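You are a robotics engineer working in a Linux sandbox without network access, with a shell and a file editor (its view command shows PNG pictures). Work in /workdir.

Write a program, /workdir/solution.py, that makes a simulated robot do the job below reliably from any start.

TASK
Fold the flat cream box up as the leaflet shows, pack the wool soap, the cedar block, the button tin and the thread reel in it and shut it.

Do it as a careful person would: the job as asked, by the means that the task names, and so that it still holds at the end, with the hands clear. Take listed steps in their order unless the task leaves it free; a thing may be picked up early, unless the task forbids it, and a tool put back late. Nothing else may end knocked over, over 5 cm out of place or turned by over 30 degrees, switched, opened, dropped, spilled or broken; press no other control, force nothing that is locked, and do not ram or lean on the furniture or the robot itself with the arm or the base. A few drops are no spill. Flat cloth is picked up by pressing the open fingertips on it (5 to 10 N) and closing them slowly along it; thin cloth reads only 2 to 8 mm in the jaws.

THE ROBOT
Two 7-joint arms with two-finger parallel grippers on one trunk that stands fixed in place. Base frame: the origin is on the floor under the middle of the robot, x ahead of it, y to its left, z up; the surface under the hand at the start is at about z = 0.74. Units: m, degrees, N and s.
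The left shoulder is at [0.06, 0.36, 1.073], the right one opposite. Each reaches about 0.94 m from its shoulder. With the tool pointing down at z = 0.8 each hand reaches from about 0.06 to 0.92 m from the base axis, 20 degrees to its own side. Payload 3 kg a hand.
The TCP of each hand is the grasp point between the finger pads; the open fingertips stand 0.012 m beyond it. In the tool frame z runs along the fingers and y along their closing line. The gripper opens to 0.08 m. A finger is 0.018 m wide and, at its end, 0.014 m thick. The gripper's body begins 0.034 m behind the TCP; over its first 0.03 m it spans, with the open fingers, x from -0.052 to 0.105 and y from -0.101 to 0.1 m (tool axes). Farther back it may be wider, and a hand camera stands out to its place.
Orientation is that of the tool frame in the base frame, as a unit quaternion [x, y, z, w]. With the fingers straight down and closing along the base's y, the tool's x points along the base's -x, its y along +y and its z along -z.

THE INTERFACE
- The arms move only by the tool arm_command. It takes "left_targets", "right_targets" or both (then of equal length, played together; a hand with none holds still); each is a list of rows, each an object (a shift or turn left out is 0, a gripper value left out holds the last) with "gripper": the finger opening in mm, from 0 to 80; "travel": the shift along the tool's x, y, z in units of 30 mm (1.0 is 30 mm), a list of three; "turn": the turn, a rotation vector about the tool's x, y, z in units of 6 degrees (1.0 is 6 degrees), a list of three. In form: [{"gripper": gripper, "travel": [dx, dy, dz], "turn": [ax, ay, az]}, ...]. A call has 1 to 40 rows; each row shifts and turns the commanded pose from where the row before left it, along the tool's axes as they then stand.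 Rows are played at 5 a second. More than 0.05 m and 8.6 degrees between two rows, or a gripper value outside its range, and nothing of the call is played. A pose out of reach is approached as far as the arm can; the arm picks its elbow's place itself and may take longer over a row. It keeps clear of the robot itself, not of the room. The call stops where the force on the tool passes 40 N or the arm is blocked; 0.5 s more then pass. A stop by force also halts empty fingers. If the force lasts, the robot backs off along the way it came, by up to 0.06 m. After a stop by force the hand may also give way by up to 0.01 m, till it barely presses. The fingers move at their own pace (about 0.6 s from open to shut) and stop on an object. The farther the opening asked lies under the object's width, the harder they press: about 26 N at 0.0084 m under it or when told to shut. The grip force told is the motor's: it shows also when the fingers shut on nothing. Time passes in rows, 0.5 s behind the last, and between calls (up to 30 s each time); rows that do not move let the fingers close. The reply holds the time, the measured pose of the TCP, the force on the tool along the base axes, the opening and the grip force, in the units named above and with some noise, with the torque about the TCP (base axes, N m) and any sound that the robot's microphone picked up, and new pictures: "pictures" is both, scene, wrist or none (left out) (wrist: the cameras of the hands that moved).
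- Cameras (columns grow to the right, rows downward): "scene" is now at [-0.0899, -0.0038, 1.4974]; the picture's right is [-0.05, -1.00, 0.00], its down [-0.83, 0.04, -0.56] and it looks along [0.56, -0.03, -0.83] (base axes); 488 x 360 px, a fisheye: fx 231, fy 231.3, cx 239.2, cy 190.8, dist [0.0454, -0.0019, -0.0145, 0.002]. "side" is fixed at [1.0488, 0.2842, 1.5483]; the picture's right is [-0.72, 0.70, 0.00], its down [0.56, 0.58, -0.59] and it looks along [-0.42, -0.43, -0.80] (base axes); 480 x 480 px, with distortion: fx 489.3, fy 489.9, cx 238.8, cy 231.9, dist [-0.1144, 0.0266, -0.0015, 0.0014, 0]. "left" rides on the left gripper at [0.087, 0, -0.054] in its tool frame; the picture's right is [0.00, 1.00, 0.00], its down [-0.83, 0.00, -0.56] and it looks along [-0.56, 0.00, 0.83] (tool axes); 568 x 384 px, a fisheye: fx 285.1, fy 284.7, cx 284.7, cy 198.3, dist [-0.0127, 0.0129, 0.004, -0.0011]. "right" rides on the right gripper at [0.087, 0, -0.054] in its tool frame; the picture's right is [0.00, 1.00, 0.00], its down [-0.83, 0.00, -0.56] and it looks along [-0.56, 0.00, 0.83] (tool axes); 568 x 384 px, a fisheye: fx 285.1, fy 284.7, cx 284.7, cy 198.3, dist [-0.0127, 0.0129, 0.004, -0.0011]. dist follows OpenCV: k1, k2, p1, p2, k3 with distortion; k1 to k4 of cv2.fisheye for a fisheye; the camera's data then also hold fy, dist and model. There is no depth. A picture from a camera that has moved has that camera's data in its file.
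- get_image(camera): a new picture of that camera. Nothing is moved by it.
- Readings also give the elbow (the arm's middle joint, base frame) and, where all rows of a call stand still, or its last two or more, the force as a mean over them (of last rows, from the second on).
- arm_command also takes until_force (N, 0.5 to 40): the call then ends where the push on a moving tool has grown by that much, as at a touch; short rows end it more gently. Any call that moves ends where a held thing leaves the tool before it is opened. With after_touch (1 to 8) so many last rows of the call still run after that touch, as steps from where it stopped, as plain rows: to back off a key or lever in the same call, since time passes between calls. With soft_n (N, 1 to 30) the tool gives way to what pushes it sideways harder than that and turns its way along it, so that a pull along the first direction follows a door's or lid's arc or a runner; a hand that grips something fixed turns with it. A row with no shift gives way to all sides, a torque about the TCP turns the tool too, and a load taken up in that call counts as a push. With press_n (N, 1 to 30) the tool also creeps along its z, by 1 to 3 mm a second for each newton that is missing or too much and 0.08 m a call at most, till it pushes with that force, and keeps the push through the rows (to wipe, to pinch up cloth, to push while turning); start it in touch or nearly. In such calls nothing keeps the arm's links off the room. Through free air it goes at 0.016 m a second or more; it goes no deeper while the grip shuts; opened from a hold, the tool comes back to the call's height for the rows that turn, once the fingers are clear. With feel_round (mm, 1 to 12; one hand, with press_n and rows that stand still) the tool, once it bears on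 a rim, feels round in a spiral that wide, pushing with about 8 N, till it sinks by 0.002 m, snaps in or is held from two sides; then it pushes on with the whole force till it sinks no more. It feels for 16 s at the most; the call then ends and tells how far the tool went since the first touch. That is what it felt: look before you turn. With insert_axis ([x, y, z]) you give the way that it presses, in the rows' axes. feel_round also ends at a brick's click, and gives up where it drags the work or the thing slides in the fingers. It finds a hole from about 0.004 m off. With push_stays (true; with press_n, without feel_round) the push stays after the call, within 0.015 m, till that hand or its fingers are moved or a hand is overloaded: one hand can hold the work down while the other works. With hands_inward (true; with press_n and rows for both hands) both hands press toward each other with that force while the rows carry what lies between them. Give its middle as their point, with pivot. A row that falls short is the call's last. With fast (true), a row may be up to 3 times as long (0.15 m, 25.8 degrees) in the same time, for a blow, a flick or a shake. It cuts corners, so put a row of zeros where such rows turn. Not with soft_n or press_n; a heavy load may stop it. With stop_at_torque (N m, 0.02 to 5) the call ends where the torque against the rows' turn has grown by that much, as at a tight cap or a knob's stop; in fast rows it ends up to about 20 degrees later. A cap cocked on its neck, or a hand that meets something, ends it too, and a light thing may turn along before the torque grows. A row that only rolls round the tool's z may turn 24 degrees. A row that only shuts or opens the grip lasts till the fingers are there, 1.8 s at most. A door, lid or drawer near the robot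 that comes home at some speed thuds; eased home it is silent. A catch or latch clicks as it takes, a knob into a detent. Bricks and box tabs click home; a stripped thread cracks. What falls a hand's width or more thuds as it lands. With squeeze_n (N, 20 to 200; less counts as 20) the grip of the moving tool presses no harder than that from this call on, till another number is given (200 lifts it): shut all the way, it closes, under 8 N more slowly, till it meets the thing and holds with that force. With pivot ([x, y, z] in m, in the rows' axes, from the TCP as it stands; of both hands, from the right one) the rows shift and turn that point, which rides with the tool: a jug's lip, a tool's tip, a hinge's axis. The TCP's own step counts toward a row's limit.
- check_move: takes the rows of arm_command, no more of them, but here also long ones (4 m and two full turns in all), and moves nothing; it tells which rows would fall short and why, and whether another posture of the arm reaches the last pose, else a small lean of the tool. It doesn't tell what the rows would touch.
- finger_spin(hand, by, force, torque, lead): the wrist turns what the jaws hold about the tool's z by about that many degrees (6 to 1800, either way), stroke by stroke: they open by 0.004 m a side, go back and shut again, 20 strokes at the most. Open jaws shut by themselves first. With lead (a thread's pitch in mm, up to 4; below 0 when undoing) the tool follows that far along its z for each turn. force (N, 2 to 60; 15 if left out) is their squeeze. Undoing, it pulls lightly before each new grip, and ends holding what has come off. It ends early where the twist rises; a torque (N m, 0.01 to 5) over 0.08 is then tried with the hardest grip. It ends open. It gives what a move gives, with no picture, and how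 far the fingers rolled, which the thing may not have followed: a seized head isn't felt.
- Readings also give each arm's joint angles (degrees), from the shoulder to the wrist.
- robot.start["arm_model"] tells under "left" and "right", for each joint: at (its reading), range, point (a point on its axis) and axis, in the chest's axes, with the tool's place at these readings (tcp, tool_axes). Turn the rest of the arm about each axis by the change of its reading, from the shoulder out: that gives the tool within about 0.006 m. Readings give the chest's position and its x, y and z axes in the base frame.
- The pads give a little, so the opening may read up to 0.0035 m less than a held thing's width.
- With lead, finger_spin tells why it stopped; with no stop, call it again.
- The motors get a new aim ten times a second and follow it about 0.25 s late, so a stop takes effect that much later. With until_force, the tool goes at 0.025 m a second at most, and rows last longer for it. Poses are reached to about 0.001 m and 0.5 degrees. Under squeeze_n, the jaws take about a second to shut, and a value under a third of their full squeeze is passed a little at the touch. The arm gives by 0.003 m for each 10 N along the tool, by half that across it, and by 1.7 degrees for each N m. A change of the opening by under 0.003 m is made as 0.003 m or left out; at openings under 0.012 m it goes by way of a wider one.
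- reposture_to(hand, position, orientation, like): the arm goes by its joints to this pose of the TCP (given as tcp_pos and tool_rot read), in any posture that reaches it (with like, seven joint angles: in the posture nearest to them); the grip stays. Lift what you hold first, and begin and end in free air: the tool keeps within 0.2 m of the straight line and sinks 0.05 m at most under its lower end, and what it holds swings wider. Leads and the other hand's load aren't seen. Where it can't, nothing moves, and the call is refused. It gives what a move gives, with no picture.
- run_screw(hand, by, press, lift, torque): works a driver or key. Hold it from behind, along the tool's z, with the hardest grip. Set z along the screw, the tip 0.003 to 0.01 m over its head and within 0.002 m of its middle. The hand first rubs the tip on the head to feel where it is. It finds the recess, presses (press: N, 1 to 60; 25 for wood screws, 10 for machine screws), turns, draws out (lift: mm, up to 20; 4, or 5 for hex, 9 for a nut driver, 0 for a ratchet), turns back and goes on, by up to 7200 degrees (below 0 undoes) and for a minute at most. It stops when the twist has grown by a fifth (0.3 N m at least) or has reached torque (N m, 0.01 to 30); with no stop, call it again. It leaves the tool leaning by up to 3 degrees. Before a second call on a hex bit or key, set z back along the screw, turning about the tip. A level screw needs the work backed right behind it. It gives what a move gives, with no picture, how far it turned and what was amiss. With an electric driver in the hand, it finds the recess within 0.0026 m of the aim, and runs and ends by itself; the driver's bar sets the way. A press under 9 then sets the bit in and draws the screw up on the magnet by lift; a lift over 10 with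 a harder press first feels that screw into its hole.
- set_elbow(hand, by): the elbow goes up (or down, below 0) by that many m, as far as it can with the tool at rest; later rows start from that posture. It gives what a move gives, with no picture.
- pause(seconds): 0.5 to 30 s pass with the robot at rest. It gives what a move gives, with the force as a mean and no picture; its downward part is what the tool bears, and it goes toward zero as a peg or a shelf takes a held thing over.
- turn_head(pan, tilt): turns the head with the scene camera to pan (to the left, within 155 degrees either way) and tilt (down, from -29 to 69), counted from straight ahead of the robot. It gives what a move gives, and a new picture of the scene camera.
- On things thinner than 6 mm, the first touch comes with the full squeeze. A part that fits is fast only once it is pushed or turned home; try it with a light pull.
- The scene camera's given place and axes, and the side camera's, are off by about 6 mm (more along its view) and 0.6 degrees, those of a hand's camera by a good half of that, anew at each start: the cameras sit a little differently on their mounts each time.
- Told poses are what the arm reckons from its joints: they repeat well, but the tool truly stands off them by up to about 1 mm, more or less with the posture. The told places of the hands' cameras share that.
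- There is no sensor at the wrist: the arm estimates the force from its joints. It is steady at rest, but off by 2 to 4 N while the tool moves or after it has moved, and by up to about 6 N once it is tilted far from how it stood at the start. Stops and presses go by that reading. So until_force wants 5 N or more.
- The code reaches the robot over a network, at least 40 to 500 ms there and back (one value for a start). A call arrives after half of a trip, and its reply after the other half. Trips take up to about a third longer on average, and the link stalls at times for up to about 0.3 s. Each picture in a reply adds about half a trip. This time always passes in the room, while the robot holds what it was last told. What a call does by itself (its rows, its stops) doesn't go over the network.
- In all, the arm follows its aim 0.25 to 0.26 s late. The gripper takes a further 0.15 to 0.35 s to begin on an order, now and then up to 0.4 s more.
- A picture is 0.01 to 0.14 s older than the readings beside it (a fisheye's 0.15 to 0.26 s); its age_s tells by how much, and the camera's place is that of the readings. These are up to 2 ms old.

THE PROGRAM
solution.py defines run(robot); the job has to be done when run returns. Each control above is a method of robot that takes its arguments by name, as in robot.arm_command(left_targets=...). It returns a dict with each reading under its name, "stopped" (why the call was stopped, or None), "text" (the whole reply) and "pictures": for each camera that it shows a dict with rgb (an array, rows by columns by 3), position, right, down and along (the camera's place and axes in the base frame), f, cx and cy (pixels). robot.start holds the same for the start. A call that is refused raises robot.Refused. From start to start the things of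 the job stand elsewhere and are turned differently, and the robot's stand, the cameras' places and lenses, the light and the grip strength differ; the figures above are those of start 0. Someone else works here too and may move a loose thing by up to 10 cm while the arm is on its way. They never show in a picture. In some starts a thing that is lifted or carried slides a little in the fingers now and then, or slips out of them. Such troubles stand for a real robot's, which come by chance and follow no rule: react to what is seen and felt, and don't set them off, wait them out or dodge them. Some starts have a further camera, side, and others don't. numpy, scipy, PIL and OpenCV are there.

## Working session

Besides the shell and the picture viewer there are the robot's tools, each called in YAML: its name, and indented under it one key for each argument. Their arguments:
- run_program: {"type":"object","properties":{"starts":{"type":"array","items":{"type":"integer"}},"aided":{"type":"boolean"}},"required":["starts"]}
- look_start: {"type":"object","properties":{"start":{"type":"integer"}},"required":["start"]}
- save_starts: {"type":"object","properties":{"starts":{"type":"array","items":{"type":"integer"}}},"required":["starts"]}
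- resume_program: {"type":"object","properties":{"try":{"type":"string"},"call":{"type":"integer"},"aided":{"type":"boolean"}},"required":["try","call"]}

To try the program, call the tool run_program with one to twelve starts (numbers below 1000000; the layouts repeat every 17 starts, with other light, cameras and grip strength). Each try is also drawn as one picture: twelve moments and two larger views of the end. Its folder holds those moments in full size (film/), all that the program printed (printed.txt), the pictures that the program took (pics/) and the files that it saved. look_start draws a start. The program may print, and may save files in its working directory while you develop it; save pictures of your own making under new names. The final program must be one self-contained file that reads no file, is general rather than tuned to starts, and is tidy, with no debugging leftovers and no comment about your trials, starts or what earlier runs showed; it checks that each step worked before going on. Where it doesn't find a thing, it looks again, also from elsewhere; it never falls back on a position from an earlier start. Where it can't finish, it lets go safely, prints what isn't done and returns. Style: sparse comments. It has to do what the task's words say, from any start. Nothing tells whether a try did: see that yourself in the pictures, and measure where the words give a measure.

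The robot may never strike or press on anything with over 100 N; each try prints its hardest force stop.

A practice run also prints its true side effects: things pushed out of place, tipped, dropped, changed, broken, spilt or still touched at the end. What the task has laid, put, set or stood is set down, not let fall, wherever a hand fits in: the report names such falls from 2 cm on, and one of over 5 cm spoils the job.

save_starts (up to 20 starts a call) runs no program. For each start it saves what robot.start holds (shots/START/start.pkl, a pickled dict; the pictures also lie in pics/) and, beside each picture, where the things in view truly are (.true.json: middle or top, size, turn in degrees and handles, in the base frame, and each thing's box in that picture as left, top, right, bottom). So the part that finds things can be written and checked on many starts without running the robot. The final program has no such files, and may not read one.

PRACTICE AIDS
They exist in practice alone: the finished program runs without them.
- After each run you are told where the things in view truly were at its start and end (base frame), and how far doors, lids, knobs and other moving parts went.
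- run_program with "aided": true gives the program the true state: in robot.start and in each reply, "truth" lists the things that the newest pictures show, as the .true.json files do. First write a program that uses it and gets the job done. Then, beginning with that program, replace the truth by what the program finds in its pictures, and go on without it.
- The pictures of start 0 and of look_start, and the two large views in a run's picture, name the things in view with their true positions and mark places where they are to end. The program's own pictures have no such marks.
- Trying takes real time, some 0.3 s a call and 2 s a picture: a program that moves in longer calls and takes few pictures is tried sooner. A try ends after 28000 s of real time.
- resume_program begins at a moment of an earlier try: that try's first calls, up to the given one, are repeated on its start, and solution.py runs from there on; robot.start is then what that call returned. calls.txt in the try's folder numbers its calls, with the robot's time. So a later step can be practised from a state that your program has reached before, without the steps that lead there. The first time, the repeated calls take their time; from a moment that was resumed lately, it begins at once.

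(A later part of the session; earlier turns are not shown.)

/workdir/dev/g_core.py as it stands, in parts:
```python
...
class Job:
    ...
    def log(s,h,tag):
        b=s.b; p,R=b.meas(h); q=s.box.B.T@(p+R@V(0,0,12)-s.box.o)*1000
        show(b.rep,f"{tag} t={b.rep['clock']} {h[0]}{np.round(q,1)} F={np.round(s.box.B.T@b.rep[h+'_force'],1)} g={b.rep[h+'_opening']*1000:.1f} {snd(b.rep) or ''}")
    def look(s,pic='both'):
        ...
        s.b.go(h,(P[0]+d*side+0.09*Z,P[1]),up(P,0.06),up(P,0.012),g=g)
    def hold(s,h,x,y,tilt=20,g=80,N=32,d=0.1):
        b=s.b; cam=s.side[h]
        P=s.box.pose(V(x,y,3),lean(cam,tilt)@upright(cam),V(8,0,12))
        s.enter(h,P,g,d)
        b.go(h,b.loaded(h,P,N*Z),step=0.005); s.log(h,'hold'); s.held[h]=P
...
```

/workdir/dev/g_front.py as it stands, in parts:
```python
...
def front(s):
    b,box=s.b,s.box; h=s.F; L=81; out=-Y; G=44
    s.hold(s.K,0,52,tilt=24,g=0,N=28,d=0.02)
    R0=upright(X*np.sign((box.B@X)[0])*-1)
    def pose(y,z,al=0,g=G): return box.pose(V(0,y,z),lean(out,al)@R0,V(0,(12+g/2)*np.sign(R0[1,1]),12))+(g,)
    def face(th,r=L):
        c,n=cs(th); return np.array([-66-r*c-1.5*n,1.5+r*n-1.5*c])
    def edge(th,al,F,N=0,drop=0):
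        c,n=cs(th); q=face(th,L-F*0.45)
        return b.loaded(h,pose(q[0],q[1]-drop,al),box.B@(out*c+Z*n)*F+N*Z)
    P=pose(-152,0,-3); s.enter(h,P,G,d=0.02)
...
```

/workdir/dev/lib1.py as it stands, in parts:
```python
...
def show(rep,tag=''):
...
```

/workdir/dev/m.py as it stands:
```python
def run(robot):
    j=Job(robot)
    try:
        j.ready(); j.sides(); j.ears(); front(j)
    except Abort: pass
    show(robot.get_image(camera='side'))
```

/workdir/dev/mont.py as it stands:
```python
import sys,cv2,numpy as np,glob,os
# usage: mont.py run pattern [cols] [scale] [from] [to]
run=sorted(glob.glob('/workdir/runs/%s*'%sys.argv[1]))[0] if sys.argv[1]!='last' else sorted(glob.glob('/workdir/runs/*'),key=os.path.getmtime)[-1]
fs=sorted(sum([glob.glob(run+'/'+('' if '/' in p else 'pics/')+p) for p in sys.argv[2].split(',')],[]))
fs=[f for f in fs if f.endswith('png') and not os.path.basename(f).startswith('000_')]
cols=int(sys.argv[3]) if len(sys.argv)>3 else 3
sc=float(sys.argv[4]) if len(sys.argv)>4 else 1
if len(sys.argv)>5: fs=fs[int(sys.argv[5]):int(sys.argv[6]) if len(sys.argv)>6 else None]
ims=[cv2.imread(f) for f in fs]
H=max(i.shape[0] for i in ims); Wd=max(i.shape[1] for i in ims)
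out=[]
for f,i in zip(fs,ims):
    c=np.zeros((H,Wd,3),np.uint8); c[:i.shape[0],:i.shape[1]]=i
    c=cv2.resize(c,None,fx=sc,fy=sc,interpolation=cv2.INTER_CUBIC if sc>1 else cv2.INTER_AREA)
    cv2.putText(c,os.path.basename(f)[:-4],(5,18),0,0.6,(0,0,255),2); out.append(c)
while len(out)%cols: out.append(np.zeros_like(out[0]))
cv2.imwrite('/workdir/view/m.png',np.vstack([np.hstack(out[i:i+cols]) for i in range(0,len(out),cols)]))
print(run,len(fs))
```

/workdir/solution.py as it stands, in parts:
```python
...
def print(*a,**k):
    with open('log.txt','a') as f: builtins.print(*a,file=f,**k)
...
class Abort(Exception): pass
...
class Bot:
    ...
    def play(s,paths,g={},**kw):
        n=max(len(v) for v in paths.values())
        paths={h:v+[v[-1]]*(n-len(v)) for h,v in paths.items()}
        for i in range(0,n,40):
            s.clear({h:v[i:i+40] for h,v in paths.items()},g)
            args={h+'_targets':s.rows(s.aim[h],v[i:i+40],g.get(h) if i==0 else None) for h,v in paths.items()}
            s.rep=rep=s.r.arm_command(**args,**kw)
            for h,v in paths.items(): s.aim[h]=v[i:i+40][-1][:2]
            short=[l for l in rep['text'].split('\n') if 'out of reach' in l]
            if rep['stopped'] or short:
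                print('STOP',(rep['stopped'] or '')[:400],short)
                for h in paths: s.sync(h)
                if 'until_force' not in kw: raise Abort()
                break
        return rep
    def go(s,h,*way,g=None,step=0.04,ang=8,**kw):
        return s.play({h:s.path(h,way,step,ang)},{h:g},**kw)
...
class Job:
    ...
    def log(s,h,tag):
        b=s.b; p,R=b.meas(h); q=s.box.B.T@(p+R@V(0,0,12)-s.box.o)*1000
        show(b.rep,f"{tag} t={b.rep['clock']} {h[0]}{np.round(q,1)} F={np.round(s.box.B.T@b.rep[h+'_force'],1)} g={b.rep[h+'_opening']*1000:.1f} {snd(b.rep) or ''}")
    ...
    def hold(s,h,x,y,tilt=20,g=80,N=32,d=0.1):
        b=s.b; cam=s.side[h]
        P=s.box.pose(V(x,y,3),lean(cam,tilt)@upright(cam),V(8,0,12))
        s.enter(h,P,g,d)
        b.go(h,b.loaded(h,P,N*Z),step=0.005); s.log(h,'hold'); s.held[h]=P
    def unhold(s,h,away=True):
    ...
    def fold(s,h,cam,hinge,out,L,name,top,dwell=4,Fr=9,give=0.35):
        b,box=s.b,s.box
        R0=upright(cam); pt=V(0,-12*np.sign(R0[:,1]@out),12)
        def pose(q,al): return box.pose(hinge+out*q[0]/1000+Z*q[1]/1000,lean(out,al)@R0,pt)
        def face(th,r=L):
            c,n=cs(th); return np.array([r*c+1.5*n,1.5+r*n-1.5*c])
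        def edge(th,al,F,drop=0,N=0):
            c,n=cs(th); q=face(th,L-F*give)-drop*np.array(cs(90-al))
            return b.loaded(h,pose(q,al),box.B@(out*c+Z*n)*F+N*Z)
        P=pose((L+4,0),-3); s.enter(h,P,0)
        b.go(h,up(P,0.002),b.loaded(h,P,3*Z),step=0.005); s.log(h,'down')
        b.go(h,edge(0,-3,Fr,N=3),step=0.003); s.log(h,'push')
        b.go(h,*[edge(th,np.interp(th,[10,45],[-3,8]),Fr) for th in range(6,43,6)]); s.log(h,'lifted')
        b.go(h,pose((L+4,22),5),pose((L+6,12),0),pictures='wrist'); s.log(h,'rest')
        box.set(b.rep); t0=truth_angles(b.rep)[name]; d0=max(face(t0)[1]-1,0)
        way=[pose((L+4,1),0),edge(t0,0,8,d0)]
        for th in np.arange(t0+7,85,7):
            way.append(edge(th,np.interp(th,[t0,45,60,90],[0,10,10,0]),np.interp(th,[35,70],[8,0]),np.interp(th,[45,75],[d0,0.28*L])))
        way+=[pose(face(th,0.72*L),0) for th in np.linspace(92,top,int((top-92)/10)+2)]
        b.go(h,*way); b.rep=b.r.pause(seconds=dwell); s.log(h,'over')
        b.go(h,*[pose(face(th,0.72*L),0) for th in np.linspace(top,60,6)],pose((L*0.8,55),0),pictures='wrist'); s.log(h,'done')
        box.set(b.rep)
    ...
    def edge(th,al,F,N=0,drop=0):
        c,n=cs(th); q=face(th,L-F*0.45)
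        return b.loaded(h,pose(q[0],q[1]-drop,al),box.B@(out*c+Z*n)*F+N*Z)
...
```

run_program:
  starts: [0]
  aided: true

```text
start 0: the program ran to its end; ended at 50 s after 19 calls; force stops 1, the hardest at 40 N; side effects: care box is still touched; picture: runs/034_start0/film.png
truly, at the start (base frame, m): flat cream box middle [0.593, -0.021, 0.741], turned -175.0 degrees; wool soap middle [0.826, 0.025, 0.749], turned -48.0 degrees; flat cream box inside top [0.593, -0.022, 0.743], turned -175.0 degrees; cedar block middle [0.783, -0.215, 0.749], turned -140.0 degrees; button tin middle [0.395, -0.03, 0.749], turned 49.0 degrees; thread reel middle [0.446, -0.148, 0.75], turned 32.0 degrees; flat cream box right lid wing middle [0.518, -0.198, 0.741], turned to 0.0 degrees (shut 90.0, open 0.0); flat cream box lid flap middle [0.615, -0.264, 0.741], turned to 0.0 degrees (shut 90.0, open 0.0); box leaflet middle [0.661, -0.431, 0.873], turned -180.0 degrees; flat cream box lid middle [0.608, -0.187, 0.741], turned to -0.0 degrees (shut 90.0, open 0.0); flat cream box right back ear middle [0.501, -0.115, 0.741], turned to 0.0 degrees (shut 90.0, open 0.0); flat cream box back wall middle [0.601, -0.107, 0.741], turned to -0.0 degrees (shut 90.0, open 0.0); flat cream box inner wall middle [0.581, 0.11, 0.741], turned to 0.0 degrees (shut 90.0, open 0.0); flat cream box left lid wing middle [0.7, -0.182, 0.741], turned to 0.0 degrees (shut 90.0, open 0.0); flat cream box right side middle [0.492, -0.03, 0.741], turned to 0.0 degrees (shut 90.0, open 0.0); flat cream box wall top middle [0.583, 0.088, 0.741], turned to -0.0 degrees (shut 90.0, open 0.0)
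truly, at the end (base frame, m): flat cream box middle [0.594, -0.02, 0.742], turned -175.0 degrees; wool soap middle [0.826, 0.025, 0.749], turned -48.0 degrees; flat cream box inside top [0.594, -0.021, 0.743], turned -175.0 degrees; cedar block middle [0.783, -0.215, 0.749], turned -140.0 degrees; button tin middle [0.395, -0.03, 0.749], turned 49.0 degrees; thread reel middle [0.446, -0.148, 0.75], turned 32.0 degrees; flat cream box left side middle [0.695, -0.01, 0.742], turned to 0.0 degrees (shut 90.0, open 0.0); flat cream box front wall middle [0.586, 0.066, 0.742], turned to 0.0 degrees (shut 90.0, open 0.0); flat cream box left back ear middle [0.702, -0.096, 0.742], turned to 0.0 degrees (shut 90.0, open 0.0); flat cream box wall top middle [0.584, 0.089, 0.742], turned to -0.0 degrees (shut 90.0, open 0.0); flat cream box right side middle [0.514, -0.027, 0.761], turned to 92.5 degrees (shut 90.0, open 0.0); flat cream box right front ear middle [0.493, 0.055, 0.761], turned to -34.4 degrees (shut 90.0, open 0.0); flat cream box inner wall middle [0.582, 0.112, 0.742], turned to -0.0 degrees (shut 90.0, open 0.0); flat cream box back wall middle [0.602, -0.106, 0.742], turned to -0.0 degrees (shut 90.0, open 0.0); flat cream box left front ear middle [0.687, 0.077, 0.742], turned to 0.0 degrees (shut 90.0, open 0.0); flat cream box left lid wing middle [0.7, -0.18, 0.742], turned to 0.0 degrees (shut 90.0, open 0.0)
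truly, parts that move: flat cream box right lid wing turns from 90 (shut) to 0 (open) degrees: 0 at the start, 0 to 0 on the way, 0 at the end; flat cream box lid flap turns from 90 (shut) to 0 (open) degrees: 0 at the start, 0 to 0 on the way, 0 at the end; flat cream box lid turns from 90 (shut) to 0 (open) degrees: -0 at the start, -0 to -0 on the way, 0 at the end; flat cream box right back ear turns from 90 (shut) to 0 (open) degrees: 0 at the start, -63.1 to 0 on the way, -34.4 at the end; flat cream box back wall turns from 90 (shut) to 0 (open) degrees: -0 at the start, -0 to -0 on the way, -0 at the end; flat cream box inner wall turns from 90 (shut) to 0 (open) degrees: 0 at the start, 0 to 0 on the way, -0 at the end; flat cream box left lid wing turns from 90 (shut) to 0 (open) degrees: 0 at the start, 0 to 0 on the way, 0 at the end; flat cream box right side turns from 90 (shut) to 0 (open) degrees: 0 at the start, 0 to 155.6 on the way, 92.5 at the end
```

```bash
cd /workdir; cat $(ls -dt runs/*|head -1)/log.txt | grep -v -E "^(down|push|hold|rest)"  ; python3 dev/mont.py last '*left.png,*side.png,*right.png' 3 0.8 -6
```

```text
lifted t=14.8 r[122.7  43.4  18.5] F=[7.7 3.4 0.4] g=0.0  | box=[0.597, -0.02, 0.741] -174.0 t0, Rside=28.2
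over t=33.6 r[67.6 41.1 13.8] F=[ 2.9 -2.   9.4] g=0.0  | box=[0.598, -0.02, 0.741] -174.0 t0, Rbe=-63.1, Rfe=-63.1, Rside=155.6
done t=35.7 r[124.7  42.2  55.1] F=[-1.   0.8  1.1] g=0.0  | box=[0.598, -0.02, 0.741] -174.0 t0, Rbe=-34.4, Rfe=-34.4, Rside=92.7
STOP stopped in row 4 (left hand): the force on the tool passed its limit at 40 N (the readings are from after the stop); the commanded pose is now the measured one []
 | box=[0.594, -0.02, 0.742] -175.0 t0, Rfe=-34.4, Rside=92.5
/workdir/runs/034_start0 3
```

View /workdir/view/m.png

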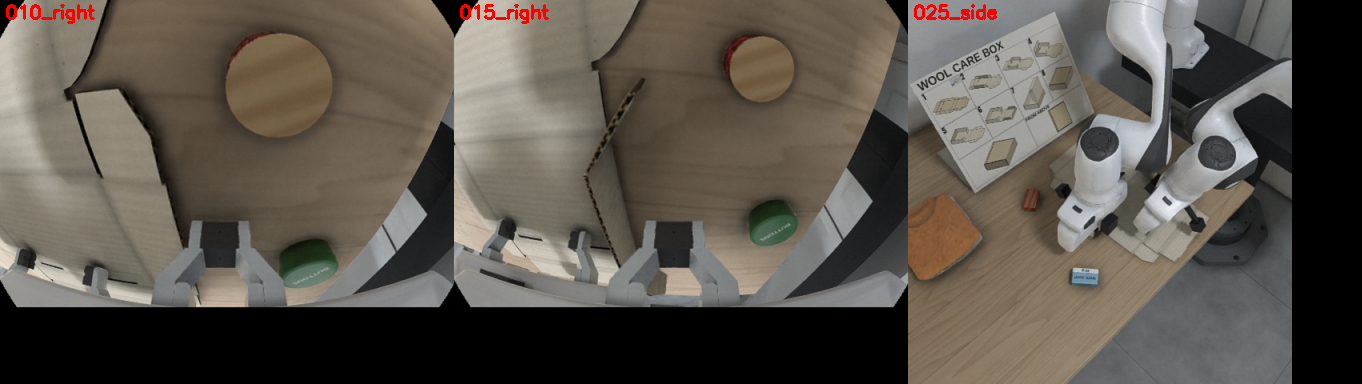

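```bash
cd /workdir/dev; tail -4 ../runs/034_start0/log.txt; python3 - <<'EOF'
s=open('g_core.py').read()
s=s.replace("g=80,N=32","g=80,N=26").replace("Fr=9","Fr=7")
s=s.replace("""g={b.rep[h+'_opening']*1000:.1f} {snd""","""H={np.round([np.linalg.norm(b.rep[k+'_force']) for k in s.held])} g={b.rep[h+'_opening']*1000:.1f} {snd""")
open('g_core.py','w').write(s)
s=open('g_front.py').read()
s=s.replace("g=0,N=28","g=0,N=24")
open('g_front.py','w').write(s)
EOF
cat lib1.py g_core.py g_front.py m.py > ../solution.py
```

```text
hold t=43.8 l[ 14.6 -32.2   5.5] F=[ 4.6 -0.3 26. ] g=79.4  | box=[0.597, -0.02, 0.741] -174.0 t0, Rbe=-34.4, Rfe=-34.4, Rside=92.5
down t=48.1 r[-135.2   40.2    0.7] F=[-0.4 -0.4  4. ] g=0.0  | box=[0.597, -0.02, 0.741] -174.0 t0, Rfe=-34.4, Rside=92.5
STOP stopped in row 4 (left hand): the force on the tool passed its limit at 40 N (the readings are from after the stop); the commanded pose is now the measured one []
 | box=[0.594, -0.02, 0.742] -175.0 t0, Rfe=-34.4, Rside=92.5
```

run_program:
  starts: [0]
  aided: true

```text
start 0: the program ran to its end; ended at 15 s after 8 calls; force stops 1, the hardest at 40 N; side effects: care box is still touched; picture: runs/035_start0/film.png
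truly, at the start (base frame, m): flat cream box middle [0.593, -0.021, 0.741], turned -175.0 degrees; wool soap middle [0.826, 0.025, 0.749], turned -48.0 degrees; flat cream box inside top [0.593, -0.022, 0.743], turned -175.0 degrees; cedar block middle [0.783, -0.215, 0.749], turned -140.0 degrees; button tin middle [0.395, -0.03, 0.749], turned 49.0 degrees; thread reel middle [0.446, -0.148, 0.75], turned 32.0 degrees; flat cream box right lid wing middle [0.518, -0.198, 0.741], turned to 0.0 degrees (shut 90.0, open 0.0); flat cream box lid flap middle [0.615, -0.264, 0.741], turned to 0.0 degrees (shut 90.0, open 0.0); box leaflet middle [0.661, -0.431, 0.873], turned -180.0 degrees; flat cream box lid middle [0.608, -0.187, 0.741], turned to -0.0 degrees (shut 90.0, open 0.0); flat cream box right back ear middle [0.501, -0.115, 0.741], turned to 0.0 degrees (shut 90.0, open 0.0); flat cream box back wall middle [0.601, -0.107, 0.741], turned to -0.0 degrees (shut 90.0, open 0.0); flat cream box inner wall middle [0.581, 0.11, 0.741], turned to 0.0 degrees (shut 90.0, open 0.0); flat cream box left lid wing middle [0.7, -0.182, 0.741], turned to 0.0 degrees (shut 90.0, open 0.0); flat cream box right side middle [0.492, -0.03, 0.741], turned to 0.0 degrees (shut 90.0, open 0.0); flat cream box wall top middle [0.583, 0.088, 0.741], turned to -0.0 degrees (shut 90.0, open 0.0)
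truly, at the end (base frame, m): flat cream box middle [0.597, -0.019, 0.741], turned -173.0 degrees; wool soap middle [0.826, 0.025, 0.749], turned -48.0 degrees; flat cream box inside top [0.598, -0.021, 0.743], turned -173.0 degrees; cedar block middle [0.783, -0.215, 0.749], turned -140.0 degrees; button tin middle [0.395, -0.03, 0.749], turned 49.0 degrees; thread reel middle [0.446, -0.148, 0.75], turned 32.0 degrees; flat cream box front wall middle [0.587, 0.066, 0.742], turned to 0.0 degrees (shut 90.0, open 0.0); flat cream box right side middle [0.497, -0.031, 0.744], turned to 6.3 degrees (shut 90.0, open 0.0); flat cream box right back ear middle [0.507, -0.116, 0.744], turned to 0.0 degrees (shut 90.0, open 0.0); flat cream box wall top middle [0.585, 0.089, 0.742], turned to 0.0 degrees (shut 90.0, open 0.0); flat cream box left side middle [0.698, -0.008, 0.742], turned to 0.0 degrees (shut 90.0, open 0.0); flat cream box inner wall middle [0.582, 0.111, 0.742], turned to 0.0 degrees (shut 90.0, open 0.0); flat cream box left front ear middle [0.688, 0.079, 0.742], turned to 0.0 degrees (shut 90.0, open 0.0); flat cream box back wall middle [0.607, -0.105, 0.742], turned to -0.0 degrees (shut 90.0, open 0.0); flat cream box right front ear middle [0.487, 0.056, 0.744], turned to 0.0 degrees (shut 90.0, open 0.0); flat cream box right lid wing middle [0.526, -0.199, 0.742], turned to 0.0 degrees (shut 90.0, open 0.0)
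truly, parts that move: flat cream box right lid wing turns from 90 (shut) to 0 (open) degrees: 0 at the start, 0 to 0 on the way, 0 at the end; flat cream box lid flap turns from 90 (shut) to 0 (open) degrees: 0 at the start, 0 to 0 on the way, -0 at the end; flat cream box lid turns from 90 (shut) to 0 (open) degrees: -0 at the start, -0 to -0 on the way, -0 at the end; flat cream box right back ear turns from 90 (shut) to 0 (open) degrees: 0 at the start, 0 to 0 on the way, 0 at the end; flat cream box back wall turns from 90 (shut) to 0 (open) degrees: -0 at the start, -0 to -0 on the way, -0 at the end; flat cream box inner wall turns from 90 (shut) to 0 (open) degrees: 0 at the start, 0 to 0 on the way, 0 at the end; flat cream box left lid wing turns from 90 (shut) to 0 (open) degrees: 0 at the start, 0 to 0 on the way, 0 at the end; flat cream box right side turns from 90 (shut) to 0 (open) degrees: 0 at the start, 0 to 6.3 on the way, 6.3 at the end
```

```bash
cd /workdir; cat $(ls -dt runs/*|head -1)/log.txt | grep -v -E "^(down|hold|rest)" | sed -E 's/box=\[[^]]*\]//; s/ t0,//' ; python3 dev/mont.py last '*left.png,*side.png,*right.png' 3 0.8 -6
```

```text
push t=12.2 r[131.8  42.3   0.9] F=[11.8  1.1  8.1] H=[24.] g=0.0  |  -175.0 t0
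STOP stopped in row 7 (left hand): the force on the tool passed its limit at 40 N (the readings are from after the stop); the commanded pose is now the measured one []
 |  -173.0 Rside=6.3
/workdir/runs/035_start0 1
```

View /workdir/view/m.png

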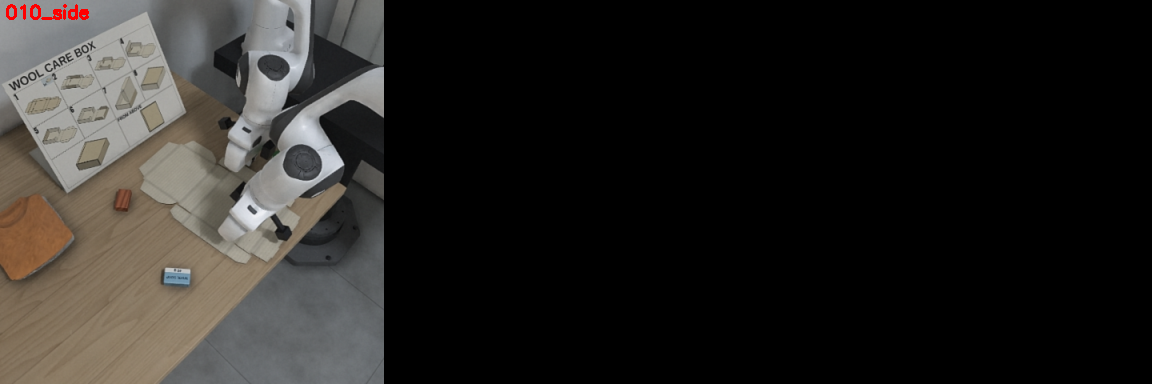

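```bash
cd /workdir/dev; cat ../runs/035_start0/calls.txt; cp ../runs/035_start0/solution.py /tmp/s35.py; python3 - <<'EOF'
s=open('/tmp/s35.py').read()
s=s.replace("""        b.go(h,*[edge(th,np.interp(th,[10,45],[-3,8]),Fr) for th in range(6,43,6)]); s.log(h,'lifted')
""","""        for th in range(6,43,6):
            b.go(h,edge(th,np.interp(th,[10,45],[-3,8]),Fr)); s.log(h,'lifted'); print('      ',b.rep['left_force'],b.rep['left_torque'],b.rep['left_tcp_pos'],b.rep['left_joint angles'])
        raise Abort()
""").replace("print('STOP',(rep['stopped'] or '')[:400],short)","print('STOP',rep['text'])")
s=s.replace("s.log(h,'hold');","s.log(h,'hold'); print(b.rep['left_force'],b.rep['left_torque'],b.rep['left_tcp_pos']);")
open('../solution.py','w').write(s)
EOF
```

```text
1 3.0 s arm_command
2 5.2 s arm_command
3 6.8 s arm_command
4 9.5 s arm_command
5 10.9 s arm_command
6 12.2 s arm_command
7 14.3 s arm_command
8 14.4 s get_image
```

run_program:
  starts: [0]
  aided: true

```text
start 0: the program ran to its end; ended at 18 s after 14 calls; force stops 0; side effects: care box is still touched; care box right side is still touched; picture: runs/036_start0/film.png
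truly, at the start (base frame, m): flat cream box middle [0.593, -0.021, 0.741], turned -175.0 degrees; wool soap middle [0.826, 0.025, 0.749], turned -48.0 degrees; flat cream box inside top [0.593, -0.022, 0.743], turned -175.0 degrees; cedar block middle [0.783, -0.215, 0.749], turned -140.0 degrees; button tin middle [0.395, -0.03, 0.749], turned 49.0 degrees; thread reel middle [0.446, -0.148, 0.75], turned 32.0 degrees; flat cream box right lid wing middle [0.518, -0.198, 0.741], turned to 0.0 degrees (shut 90.0, open 0.0); flat cream box lid flap middle [0.615, -0.264, 0.741], turned to 0.0 degrees (shut 90.0, open 0.0); box leaflet middle [0.661, -0.431, 0.873], turned -180.0 degrees; flat cream box lid middle [0.608, -0.187, 0.741], turned to -0.0 degrees (shut 90.0, open 0.0); flat cream box right back ear middle [0.501, -0.115, 0.741], turned to 0.0 degrees (shut 90.0, open 0.0); flat cream box back wall middle [0.601, -0.107, 0.741], turned to -0.0 degrees (shut 90.0, open 0.0); flat cream box inner wall middle [0.581, 0.11, 0.741], turned to 0.0 degrees (shut 90.0, open 0.0); flat cream box left lid wing middle [0.7, -0.182, 0.741], turned to 0.0 degrees (shut 90.0, open 0.0); flat cream box right side middle [0.492, -0.03, 0.741], turned to 0.0 degrees (shut 90.0, open 0.0); flat cream box wall top middle [0.583, 0.088, 0.741], turned to -0.0 degrees (shut 90.0, open 0.0)
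truly, at the end (base frame, m): flat cream box middle [0.596, -0.02, 0.741], turned -174.0 degrees; wool soap middle [0.826, 0.025, 0.749], turned -48.0 degrees; flat cream box inside top [0.596, -0.022, 0.743], turned -174.0 degrees; cedar block middle [0.783, -0.215, 0.749], turned -140.0 degrees; button tin middle [0.395, -0.03, 0.749], turned 49.0 degrees; thread reel middle [0.446, -0.148, 0.75], turned 32.0 degrees; flat cream box front wall middle [0.587, 0.065, 0.742], turned to 0.0 degrees (shut 90.0, open 0.0); flat cream box right side middle [0.498, -0.031, 0.751], turned to 29.5 degrees (shut 90.0, open 0.0); flat cream box right back ear middle [0.507, -0.116, 0.751], turned to 0.0 degrees (shut 90.0, open 0.0); flat cream box wall top middle [0.585, 0.088, 0.742], turned to -0.0 degrees (shut 90.0, open 0.0); flat cream box left side middle [0.697, -0.01, 0.742], turned to 0.0 degrees (shut 90.0, open 0.0); flat cream box inner wall middle [0.583, 0.11, 0.742], turned to -0.0 degrees (shut 90.0, open 0.0); flat cream box left front ear middle [0.688, 0.077, 0.742], turned to 0.0 degrees (shut 90.0, open 0.0); flat cream box right front ear middle [0.489, 0.056, 0.751], turned to 0.0 degrees (shut 90.0, open 0.0); flat cream box back wall middle [0.605, -0.106, 0.741], turned to 0.0 degrees (shut 90.0, open 0.0); flat cream box right lid wing middle [0.523, -0.199, 0.742], turned to 0.0 degrees (shut 90.0, open 0.0)
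truly, parts that move: flat cream box right lid wing turns from 90 (shut) to 0 (open) degrees: 0 at the start, 0 to 0 on the way, 0 at the end; flat cream box lid flap turns from 90 (shut) to 0 (open) degrees: 0 at the start, 0 to 0 on the way, -0 at the end; flat cream box lid turns from 90 (shut) to 0 (open) degrees: -0 at the start, -0 to -0 on the way, -0 at the end; flat cream box right back ear turns from 90 (shut) to 0 (open) degrees: 0 at the start, 0 to 0 on the way, 0 at the end; flat cream box back wall turns from 90 (shut) to 0 (open) degrees: -0 at the start, -0 to -0 on the way, 0 at the end; flat cream box inner wall turns from 90 (shut) to 0 (open) degrees: 0 at the start, 0 to 0 on the way, -0 at the end; flat cream box left lid wing turns from 90 (shut) to 0 (open) degrees: 0 at the start, 0 to 0 on the way, 0 at the end; flat cream box right side turns from 90 (shut) to 0 (open) degrees: 0 at the start, 0 to 29.5 on the way, 29.5 at the end
```

```bash
cd /workdir; cat $(ls -dt runs/*|head -1)/log.txt; cat runs/035_start0/log.txt
```

```text
hold t=6.8 l[-13.2 -32.7   5.6] F=[ 7.7 -1.3 24.8] H=[] g=79.8  | box=[0.593, -0.021, 0.741] -175.0 t0
[-7.8, 0.6, 24.8] [0.39, 0.01, -0.12] [0.6029, 0.0168, 0.7571]
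down t=10.9 r[136.1  42.2   0.9] F=[0.8 0.  5.1] H=[26.] g=0.0  | box=[0.593, -0.021, 0.741] -175.0 t0
push t=12.2 r[132.1  42.6   0.6] F=[13.1  2.9  9.3] H=[25.] g=0.0  | box=[0.594, -0.021, 0.741] -175.0 t0
lifted t=13.0 r[130.2  43.    3.3] F=[6.2 1.  0.4] H=[22.] g=0.0  | box=[0.595, -0.02, 0.741] -174.0 t0, Rside=3.5
       [-1.2, 0.4, 21.9] [0.25, 0.17, 0.0] [0.6045, 0.0172, 0.7572] [10.4, 45.1, 20.7, 111.0, 10.4, 16.0, -70.5]
lifted t=13.8 r[130.   43.    5.9] F=[7.5 0.5 0. ] H=[22.] g=0.0  | box=[0.595, -0.02, 0.741] -174.0 t0, Rside=7.6
       [-1.2, 0.0, 22.0] [0.27, 0.18, 0.0] [0.6046, 0.0172, 0.7572] [10.4, 45.1, 20.7, 111.0, 10.4, 16.0, -70.5]
lifted t=14.7 r[129.3  43.1   8.7] F=[ 5.1  1.7 -0.8] H=[22.] g=0.0  | box=[0.595, -0.02, 0.741] -174.0 t0, Rside=11.5
       [-0.7, 0.0, 21.9] [0.31, 0.22, 0.02] [0.6047, 0.0172, 0.7572] [10.4, 45.1, 20.7, 111.0, 10.4, 16.0, -70.5]
lifted t=15.5 r[128.5  43.1  10.8] F=[ 6.9  3.2 -2.6] H=[21.] g=0.0  | box=[0.596, -0.02, 0.741] -174.0 t0, Rside=15.4
       [-0.3, -0.7, 21.4] [0.32, 0.19, 0.03] [0.6048, 0.0171, 0.7572] [10.4, 45.1, 20.7, 111.0, 10.4, 16.0, -70.5]
lifted t=16.3 r[127.2  42.8  13.7] F=[ 7.   4.5 -1.2] H=[21.] g=0.0  | box=[0.596, -0.021, 0.741] -174.0 t0, Rside=19.8
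       [0.1, -0.6, 21.4] [0.3, 0.22, 0.06] [0.605, 0.0171, 0.7572] [10.4, 45.2, 20.7, 111.0, 10.4, 15.9, -70.4]
lifted t=17.2 r[125.5  42.9  16.5] F=[ 8.3  3.8 -1.5] H=[22.] g=0.0  | box=[0.596, -0.02, 0.741] -174.0 t0, Rside=25.0
       [0.2, -0.9, 21.6] [0.29, 0.21, 0.08] [0.605, 0.0172, 0.7572] [10.4, 45.2, 20.7, 110.9, 10.4, 15.9, -70.4]
lifted t=18.0 r[123.7  42.9  18.8] F=[ 8.1  3.2 -1.3] H=[21.] g=0.0  | box=[0.596, -0.02, 0.741] -174.0 t0, Rside=29.5
       [0.6, -0.8, 21.2] [0.3, 0.18, 0.11] [0.6053, 0.0172, 0.7572] [10.4, 45.2, 20.7, 110.9, 10.4, 15.9, -70.4]
 | box=[0.596, -0.02, 0.741] -174.0 t0, Rside=29.5
hold t=6.8 l[-13.2 -32.7   5.6] F=[ 7.7 -1.3 24.8] H=[] g=79.8  | box=[0.593, -0.021, 0.741] -175.0 t0
down t=10.9 r[136.1  42.    0.9] F=[1.6 0.8 6.6] H=[25.] g=0.0  | box=[0.593, -0.021, 0.741] -175.0 t0
push t=12.2 r[131.8  42.3   0.9] F=[11.8  1.1  8.1] H=[24.] g=0.0  | box=[0.594, -0.021, 0.741] -175.0 t0
STOP stopped in row 7 (left hand): the force on the tool passed its limit at 40 N (the readings are from after the stop); the commanded pose is now the measured one []
 | box=[0.597, -0.019, 0.741] -173.0 t0, Rside=6.3
```

```bash
cd /workdir/dev; cat > m2.py <<'EOF'
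def run(robot):
    print(robot.start['text'])
    show(robot.get_image(camera='right'))
    show(robot.get_image(camera='left'))
EOF
cat lib1.py m2.py > ../solution.py; cat ../runs/035_start0/printed.txt; ls ../runs/035_start0/film; python3 mont.py 035 'film/*.png' 3 0.9 -6
```

```text
00_0s.png
01_0s.png
02_5s.png
03_5s.png
04_5s.png
05_5s.png
06_11s.png
07_11s.png
08_11s.png
09_11s.png
10_15s.png
11_15s.png
/workdir/runs/035_start0 6
```

resume_program:
  try: "035_start0"
  call: 7
  aided: true

```text
start 0: the program ran to its end; ended at 15 s after 2 calls; force stops 1, the hardest at 40 N; side effects: care box is still touched; picture: runs/037_start0/film.png
truly, at the start (base frame, m): flat cream box middle [0.593, -0.021, 0.741], turned -175.0 degrees; wool soap middle [0.826, 0.025, 0.749], turned -48.0 degrees; flat cream box inside top [0.593, -0.022, 0.743], turned -175.0 degrees; cedar block middle [0.783, -0.215, 0.749], turned -140.0 degrees; button tin middle [0.395, -0.03, 0.749], turned 49.0 degrees; thread reel middle [0.446, -0.148, 0.75], turned 32.0 degrees; flat cream box right lid wing middle [0.518, -0.198, 0.741], turned to 0.0 degrees (shut 90.0, open 0.0); flat cream box lid flap middle [0.615, -0.264, 0.741], turned to 0.0 degrees (shut 90.0, open 0.0); box leaflet middle [0.661, -0.431, 0.873], turned -180.0 degrees; flat cream box lid middle [0.608, -0.187, 0.741], turned to -0.0 degrees (shut 90.0, open 0.0); flat cream box right back ear middle [0.501, -0.115, 0.741], turned to 0.0 degrees (shut 90.0, open 0.0); flat cream box back wall middle [0.601, -0.107, 0.741], turned to -0.0 degrees (shut 90.0, open 0.0); flat cream box inner wall middle [0.581, 0.11, 0.741], turned to 0.0 degrees (shut 90.0, open 0.0);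 flat cream box left lid wing middle [0.7, -0.182, 0.741], turned to 0.0 degrees (shut 90.0, open 0.0); flat cream box right side middle [0.492, -0.03, 0.741], turned to 0.0 degrees (shut 90.0, open 0.0); flat cream box wall top middle [0.583, 0.088, 0.741], turned to -0.0 degrees (shut 90.0, open 0.0)
truly, at the end (base frame, m): flat cream box middle [0.597, -0.019, 0.741], turned -173.0 degrees; wool soap middle [0.826, 0.025, 0.749], turned -48.0 degrees; flat cream box inside top [0.598, -0.021, 0.743], turned -173.0 degrees; cedar block middle [0.783, -0.215, 0.749], turned -140.0 degrees; button tin middle [0.395, -0.03, 0.749], turned 49.0 degrees; thread reel middle [0.446, -0.148, 0.75], turned 32.0 degrees; flat cream box front wall middle [0.587, 0.066, 0.742], turned to 0.0 degrees (shut 90.0, open 0.0); flat cream box right side middle [0.497, -0.031, 0.744], turned to 6.3 degrees (shut 90.0, open 0.0); flat cream box right back ear middle [0.507, -0.116, 0.744], turned to 0.0 degrees (shut 90.0, open 0.0); flat cream box wall top middle [0.585, 0.089, 0.742], turned to 0.0 degrees (shut 90.0, open 0.0); flat cream box left side middle [0.698, -0.008, 0.742], turned to 0.0 degrees (shut 90.0, open 0.0); flat cream box inner wall middle [0.582, 0.111, 0.742], turned to 0.0 degrees (shut 90.0, open 0.0); flat cream box left front ear middle [0.688, 0.079, 0.742], turned to 0.0 degrees (shut 90.0, open 0.0); flat cream box back wall middle [0.607, -0.105, 0.741], turned to -0.0 degrees (shut 90.0, open 0.0); flat cream box right front ear middle [0.487, 0.056, 0.744], turned to 0.0 degrees (shut 90.0, open 0.0); flat cream box right lid wing middle [0.526, -0.199, 0.742], turned to 0.0 degrees (shut 90.0, open 0.0)
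truly, parts that move: flat cream box right lid wing turns from 90 (shut) to 0 (open) degrees: 0 at the start, 0 to 0 on the way, 0 at the end; flat cream box lid flap turns from 90 (shut) to 0 (open) degrees: 0 at the start, 0 to 0 on the way, -0 at the end; flat cream box lid turns from 90 (shut) to 0 (open) degrees: -0 at the start, -0 to -0 on the way, -0 at the end; flat cream box right back ear turns from 90 (shut) to 0 (open) degrees: 0 at the start, 0 to 0 on the way, 0 at the end; flat cream box back wall turns from 90 (shut) to 0 (open) degrees: -0 at the start, -0 to -0 on the way, -0 at the end; flat cream box inner wall turns from 90 (shut) to 0 (open) degrees: 0 at the start, 0 to 0 on the way, 0 at the end; flat cream box left lid wing turns from 90 (shut) to 0 (open) degrees: 0 at the start, 0 to 0 on the way, 0 at the end; flat cream box right side turns from 90 (shut) to 0 (open) degrees: 0 at the start, 0 to 6.3 on the way, 6.3 at the end
```

```bash
cd /workdir; cat $(ls -dt runs/*|head -1)/log.txt; python3 dev/mont.py last '*left.png,*right.png' 2 1.2 -2
```

```text
clock: 14.3
left_tcp_pos: [0.6061, 0.0173, 0.7576]
left_tool_rot: [0.662, 0.729, -0.117, 0.129]
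left_force: [-1.4, 0.6, 2.1]
left_torque: [-0.03, -0.01, -0.1]
left_opening: 0.0801
left_finger_force: 0.0
left_joint angles: [10.5, 45.1, 20.5, 110.9, 10.4, 16.1, -70.1]
left_elbow: [0.3282, 0.281, 1.2411]
right_tcp_pos: [0.4709, -0.0743, 0.7685]
right_tool_rot: [0.737, -0.675, 0.027, -0.028]
right_force: [-0.6, 2.3, 1.6]
right_torque: [-0.27, -0.04, -0.04]
right_opening: 0.0
right_finger_force: 20.7
right_joint angles: [30.2, 27.1, 2.8, 137.1, -16.4, 12.4, -46.5]
right_elbow: [0.2459, -0.2471, 1.3169]
right joints allow a turn about the tool's z of: [220.0, -200.0]
chest position: [-0.0003, 0.0002, 1.0728]
chest axes: [[1.0, 0.0, 0.0002], [0.0, 1.0, -0.0001], [-0.0002, 0.0001, 1.0]]
head pan, tilt: [-2.9, 56.1]
stops so far: 1, the hardest at 40 N
stopped in row 7 (left hand): the force on the tool passed its limit at 40 N (the readings are from after the stop); the commanded pose is now the measured one
 | box=[0.597, -0.019, 0.741] -173.0 t0, Rside=6.3
 | box=[0.597, -0.019, 0.741] -173.0 t0, Rside=6.3
/workdir/runs/037_start0 2
```

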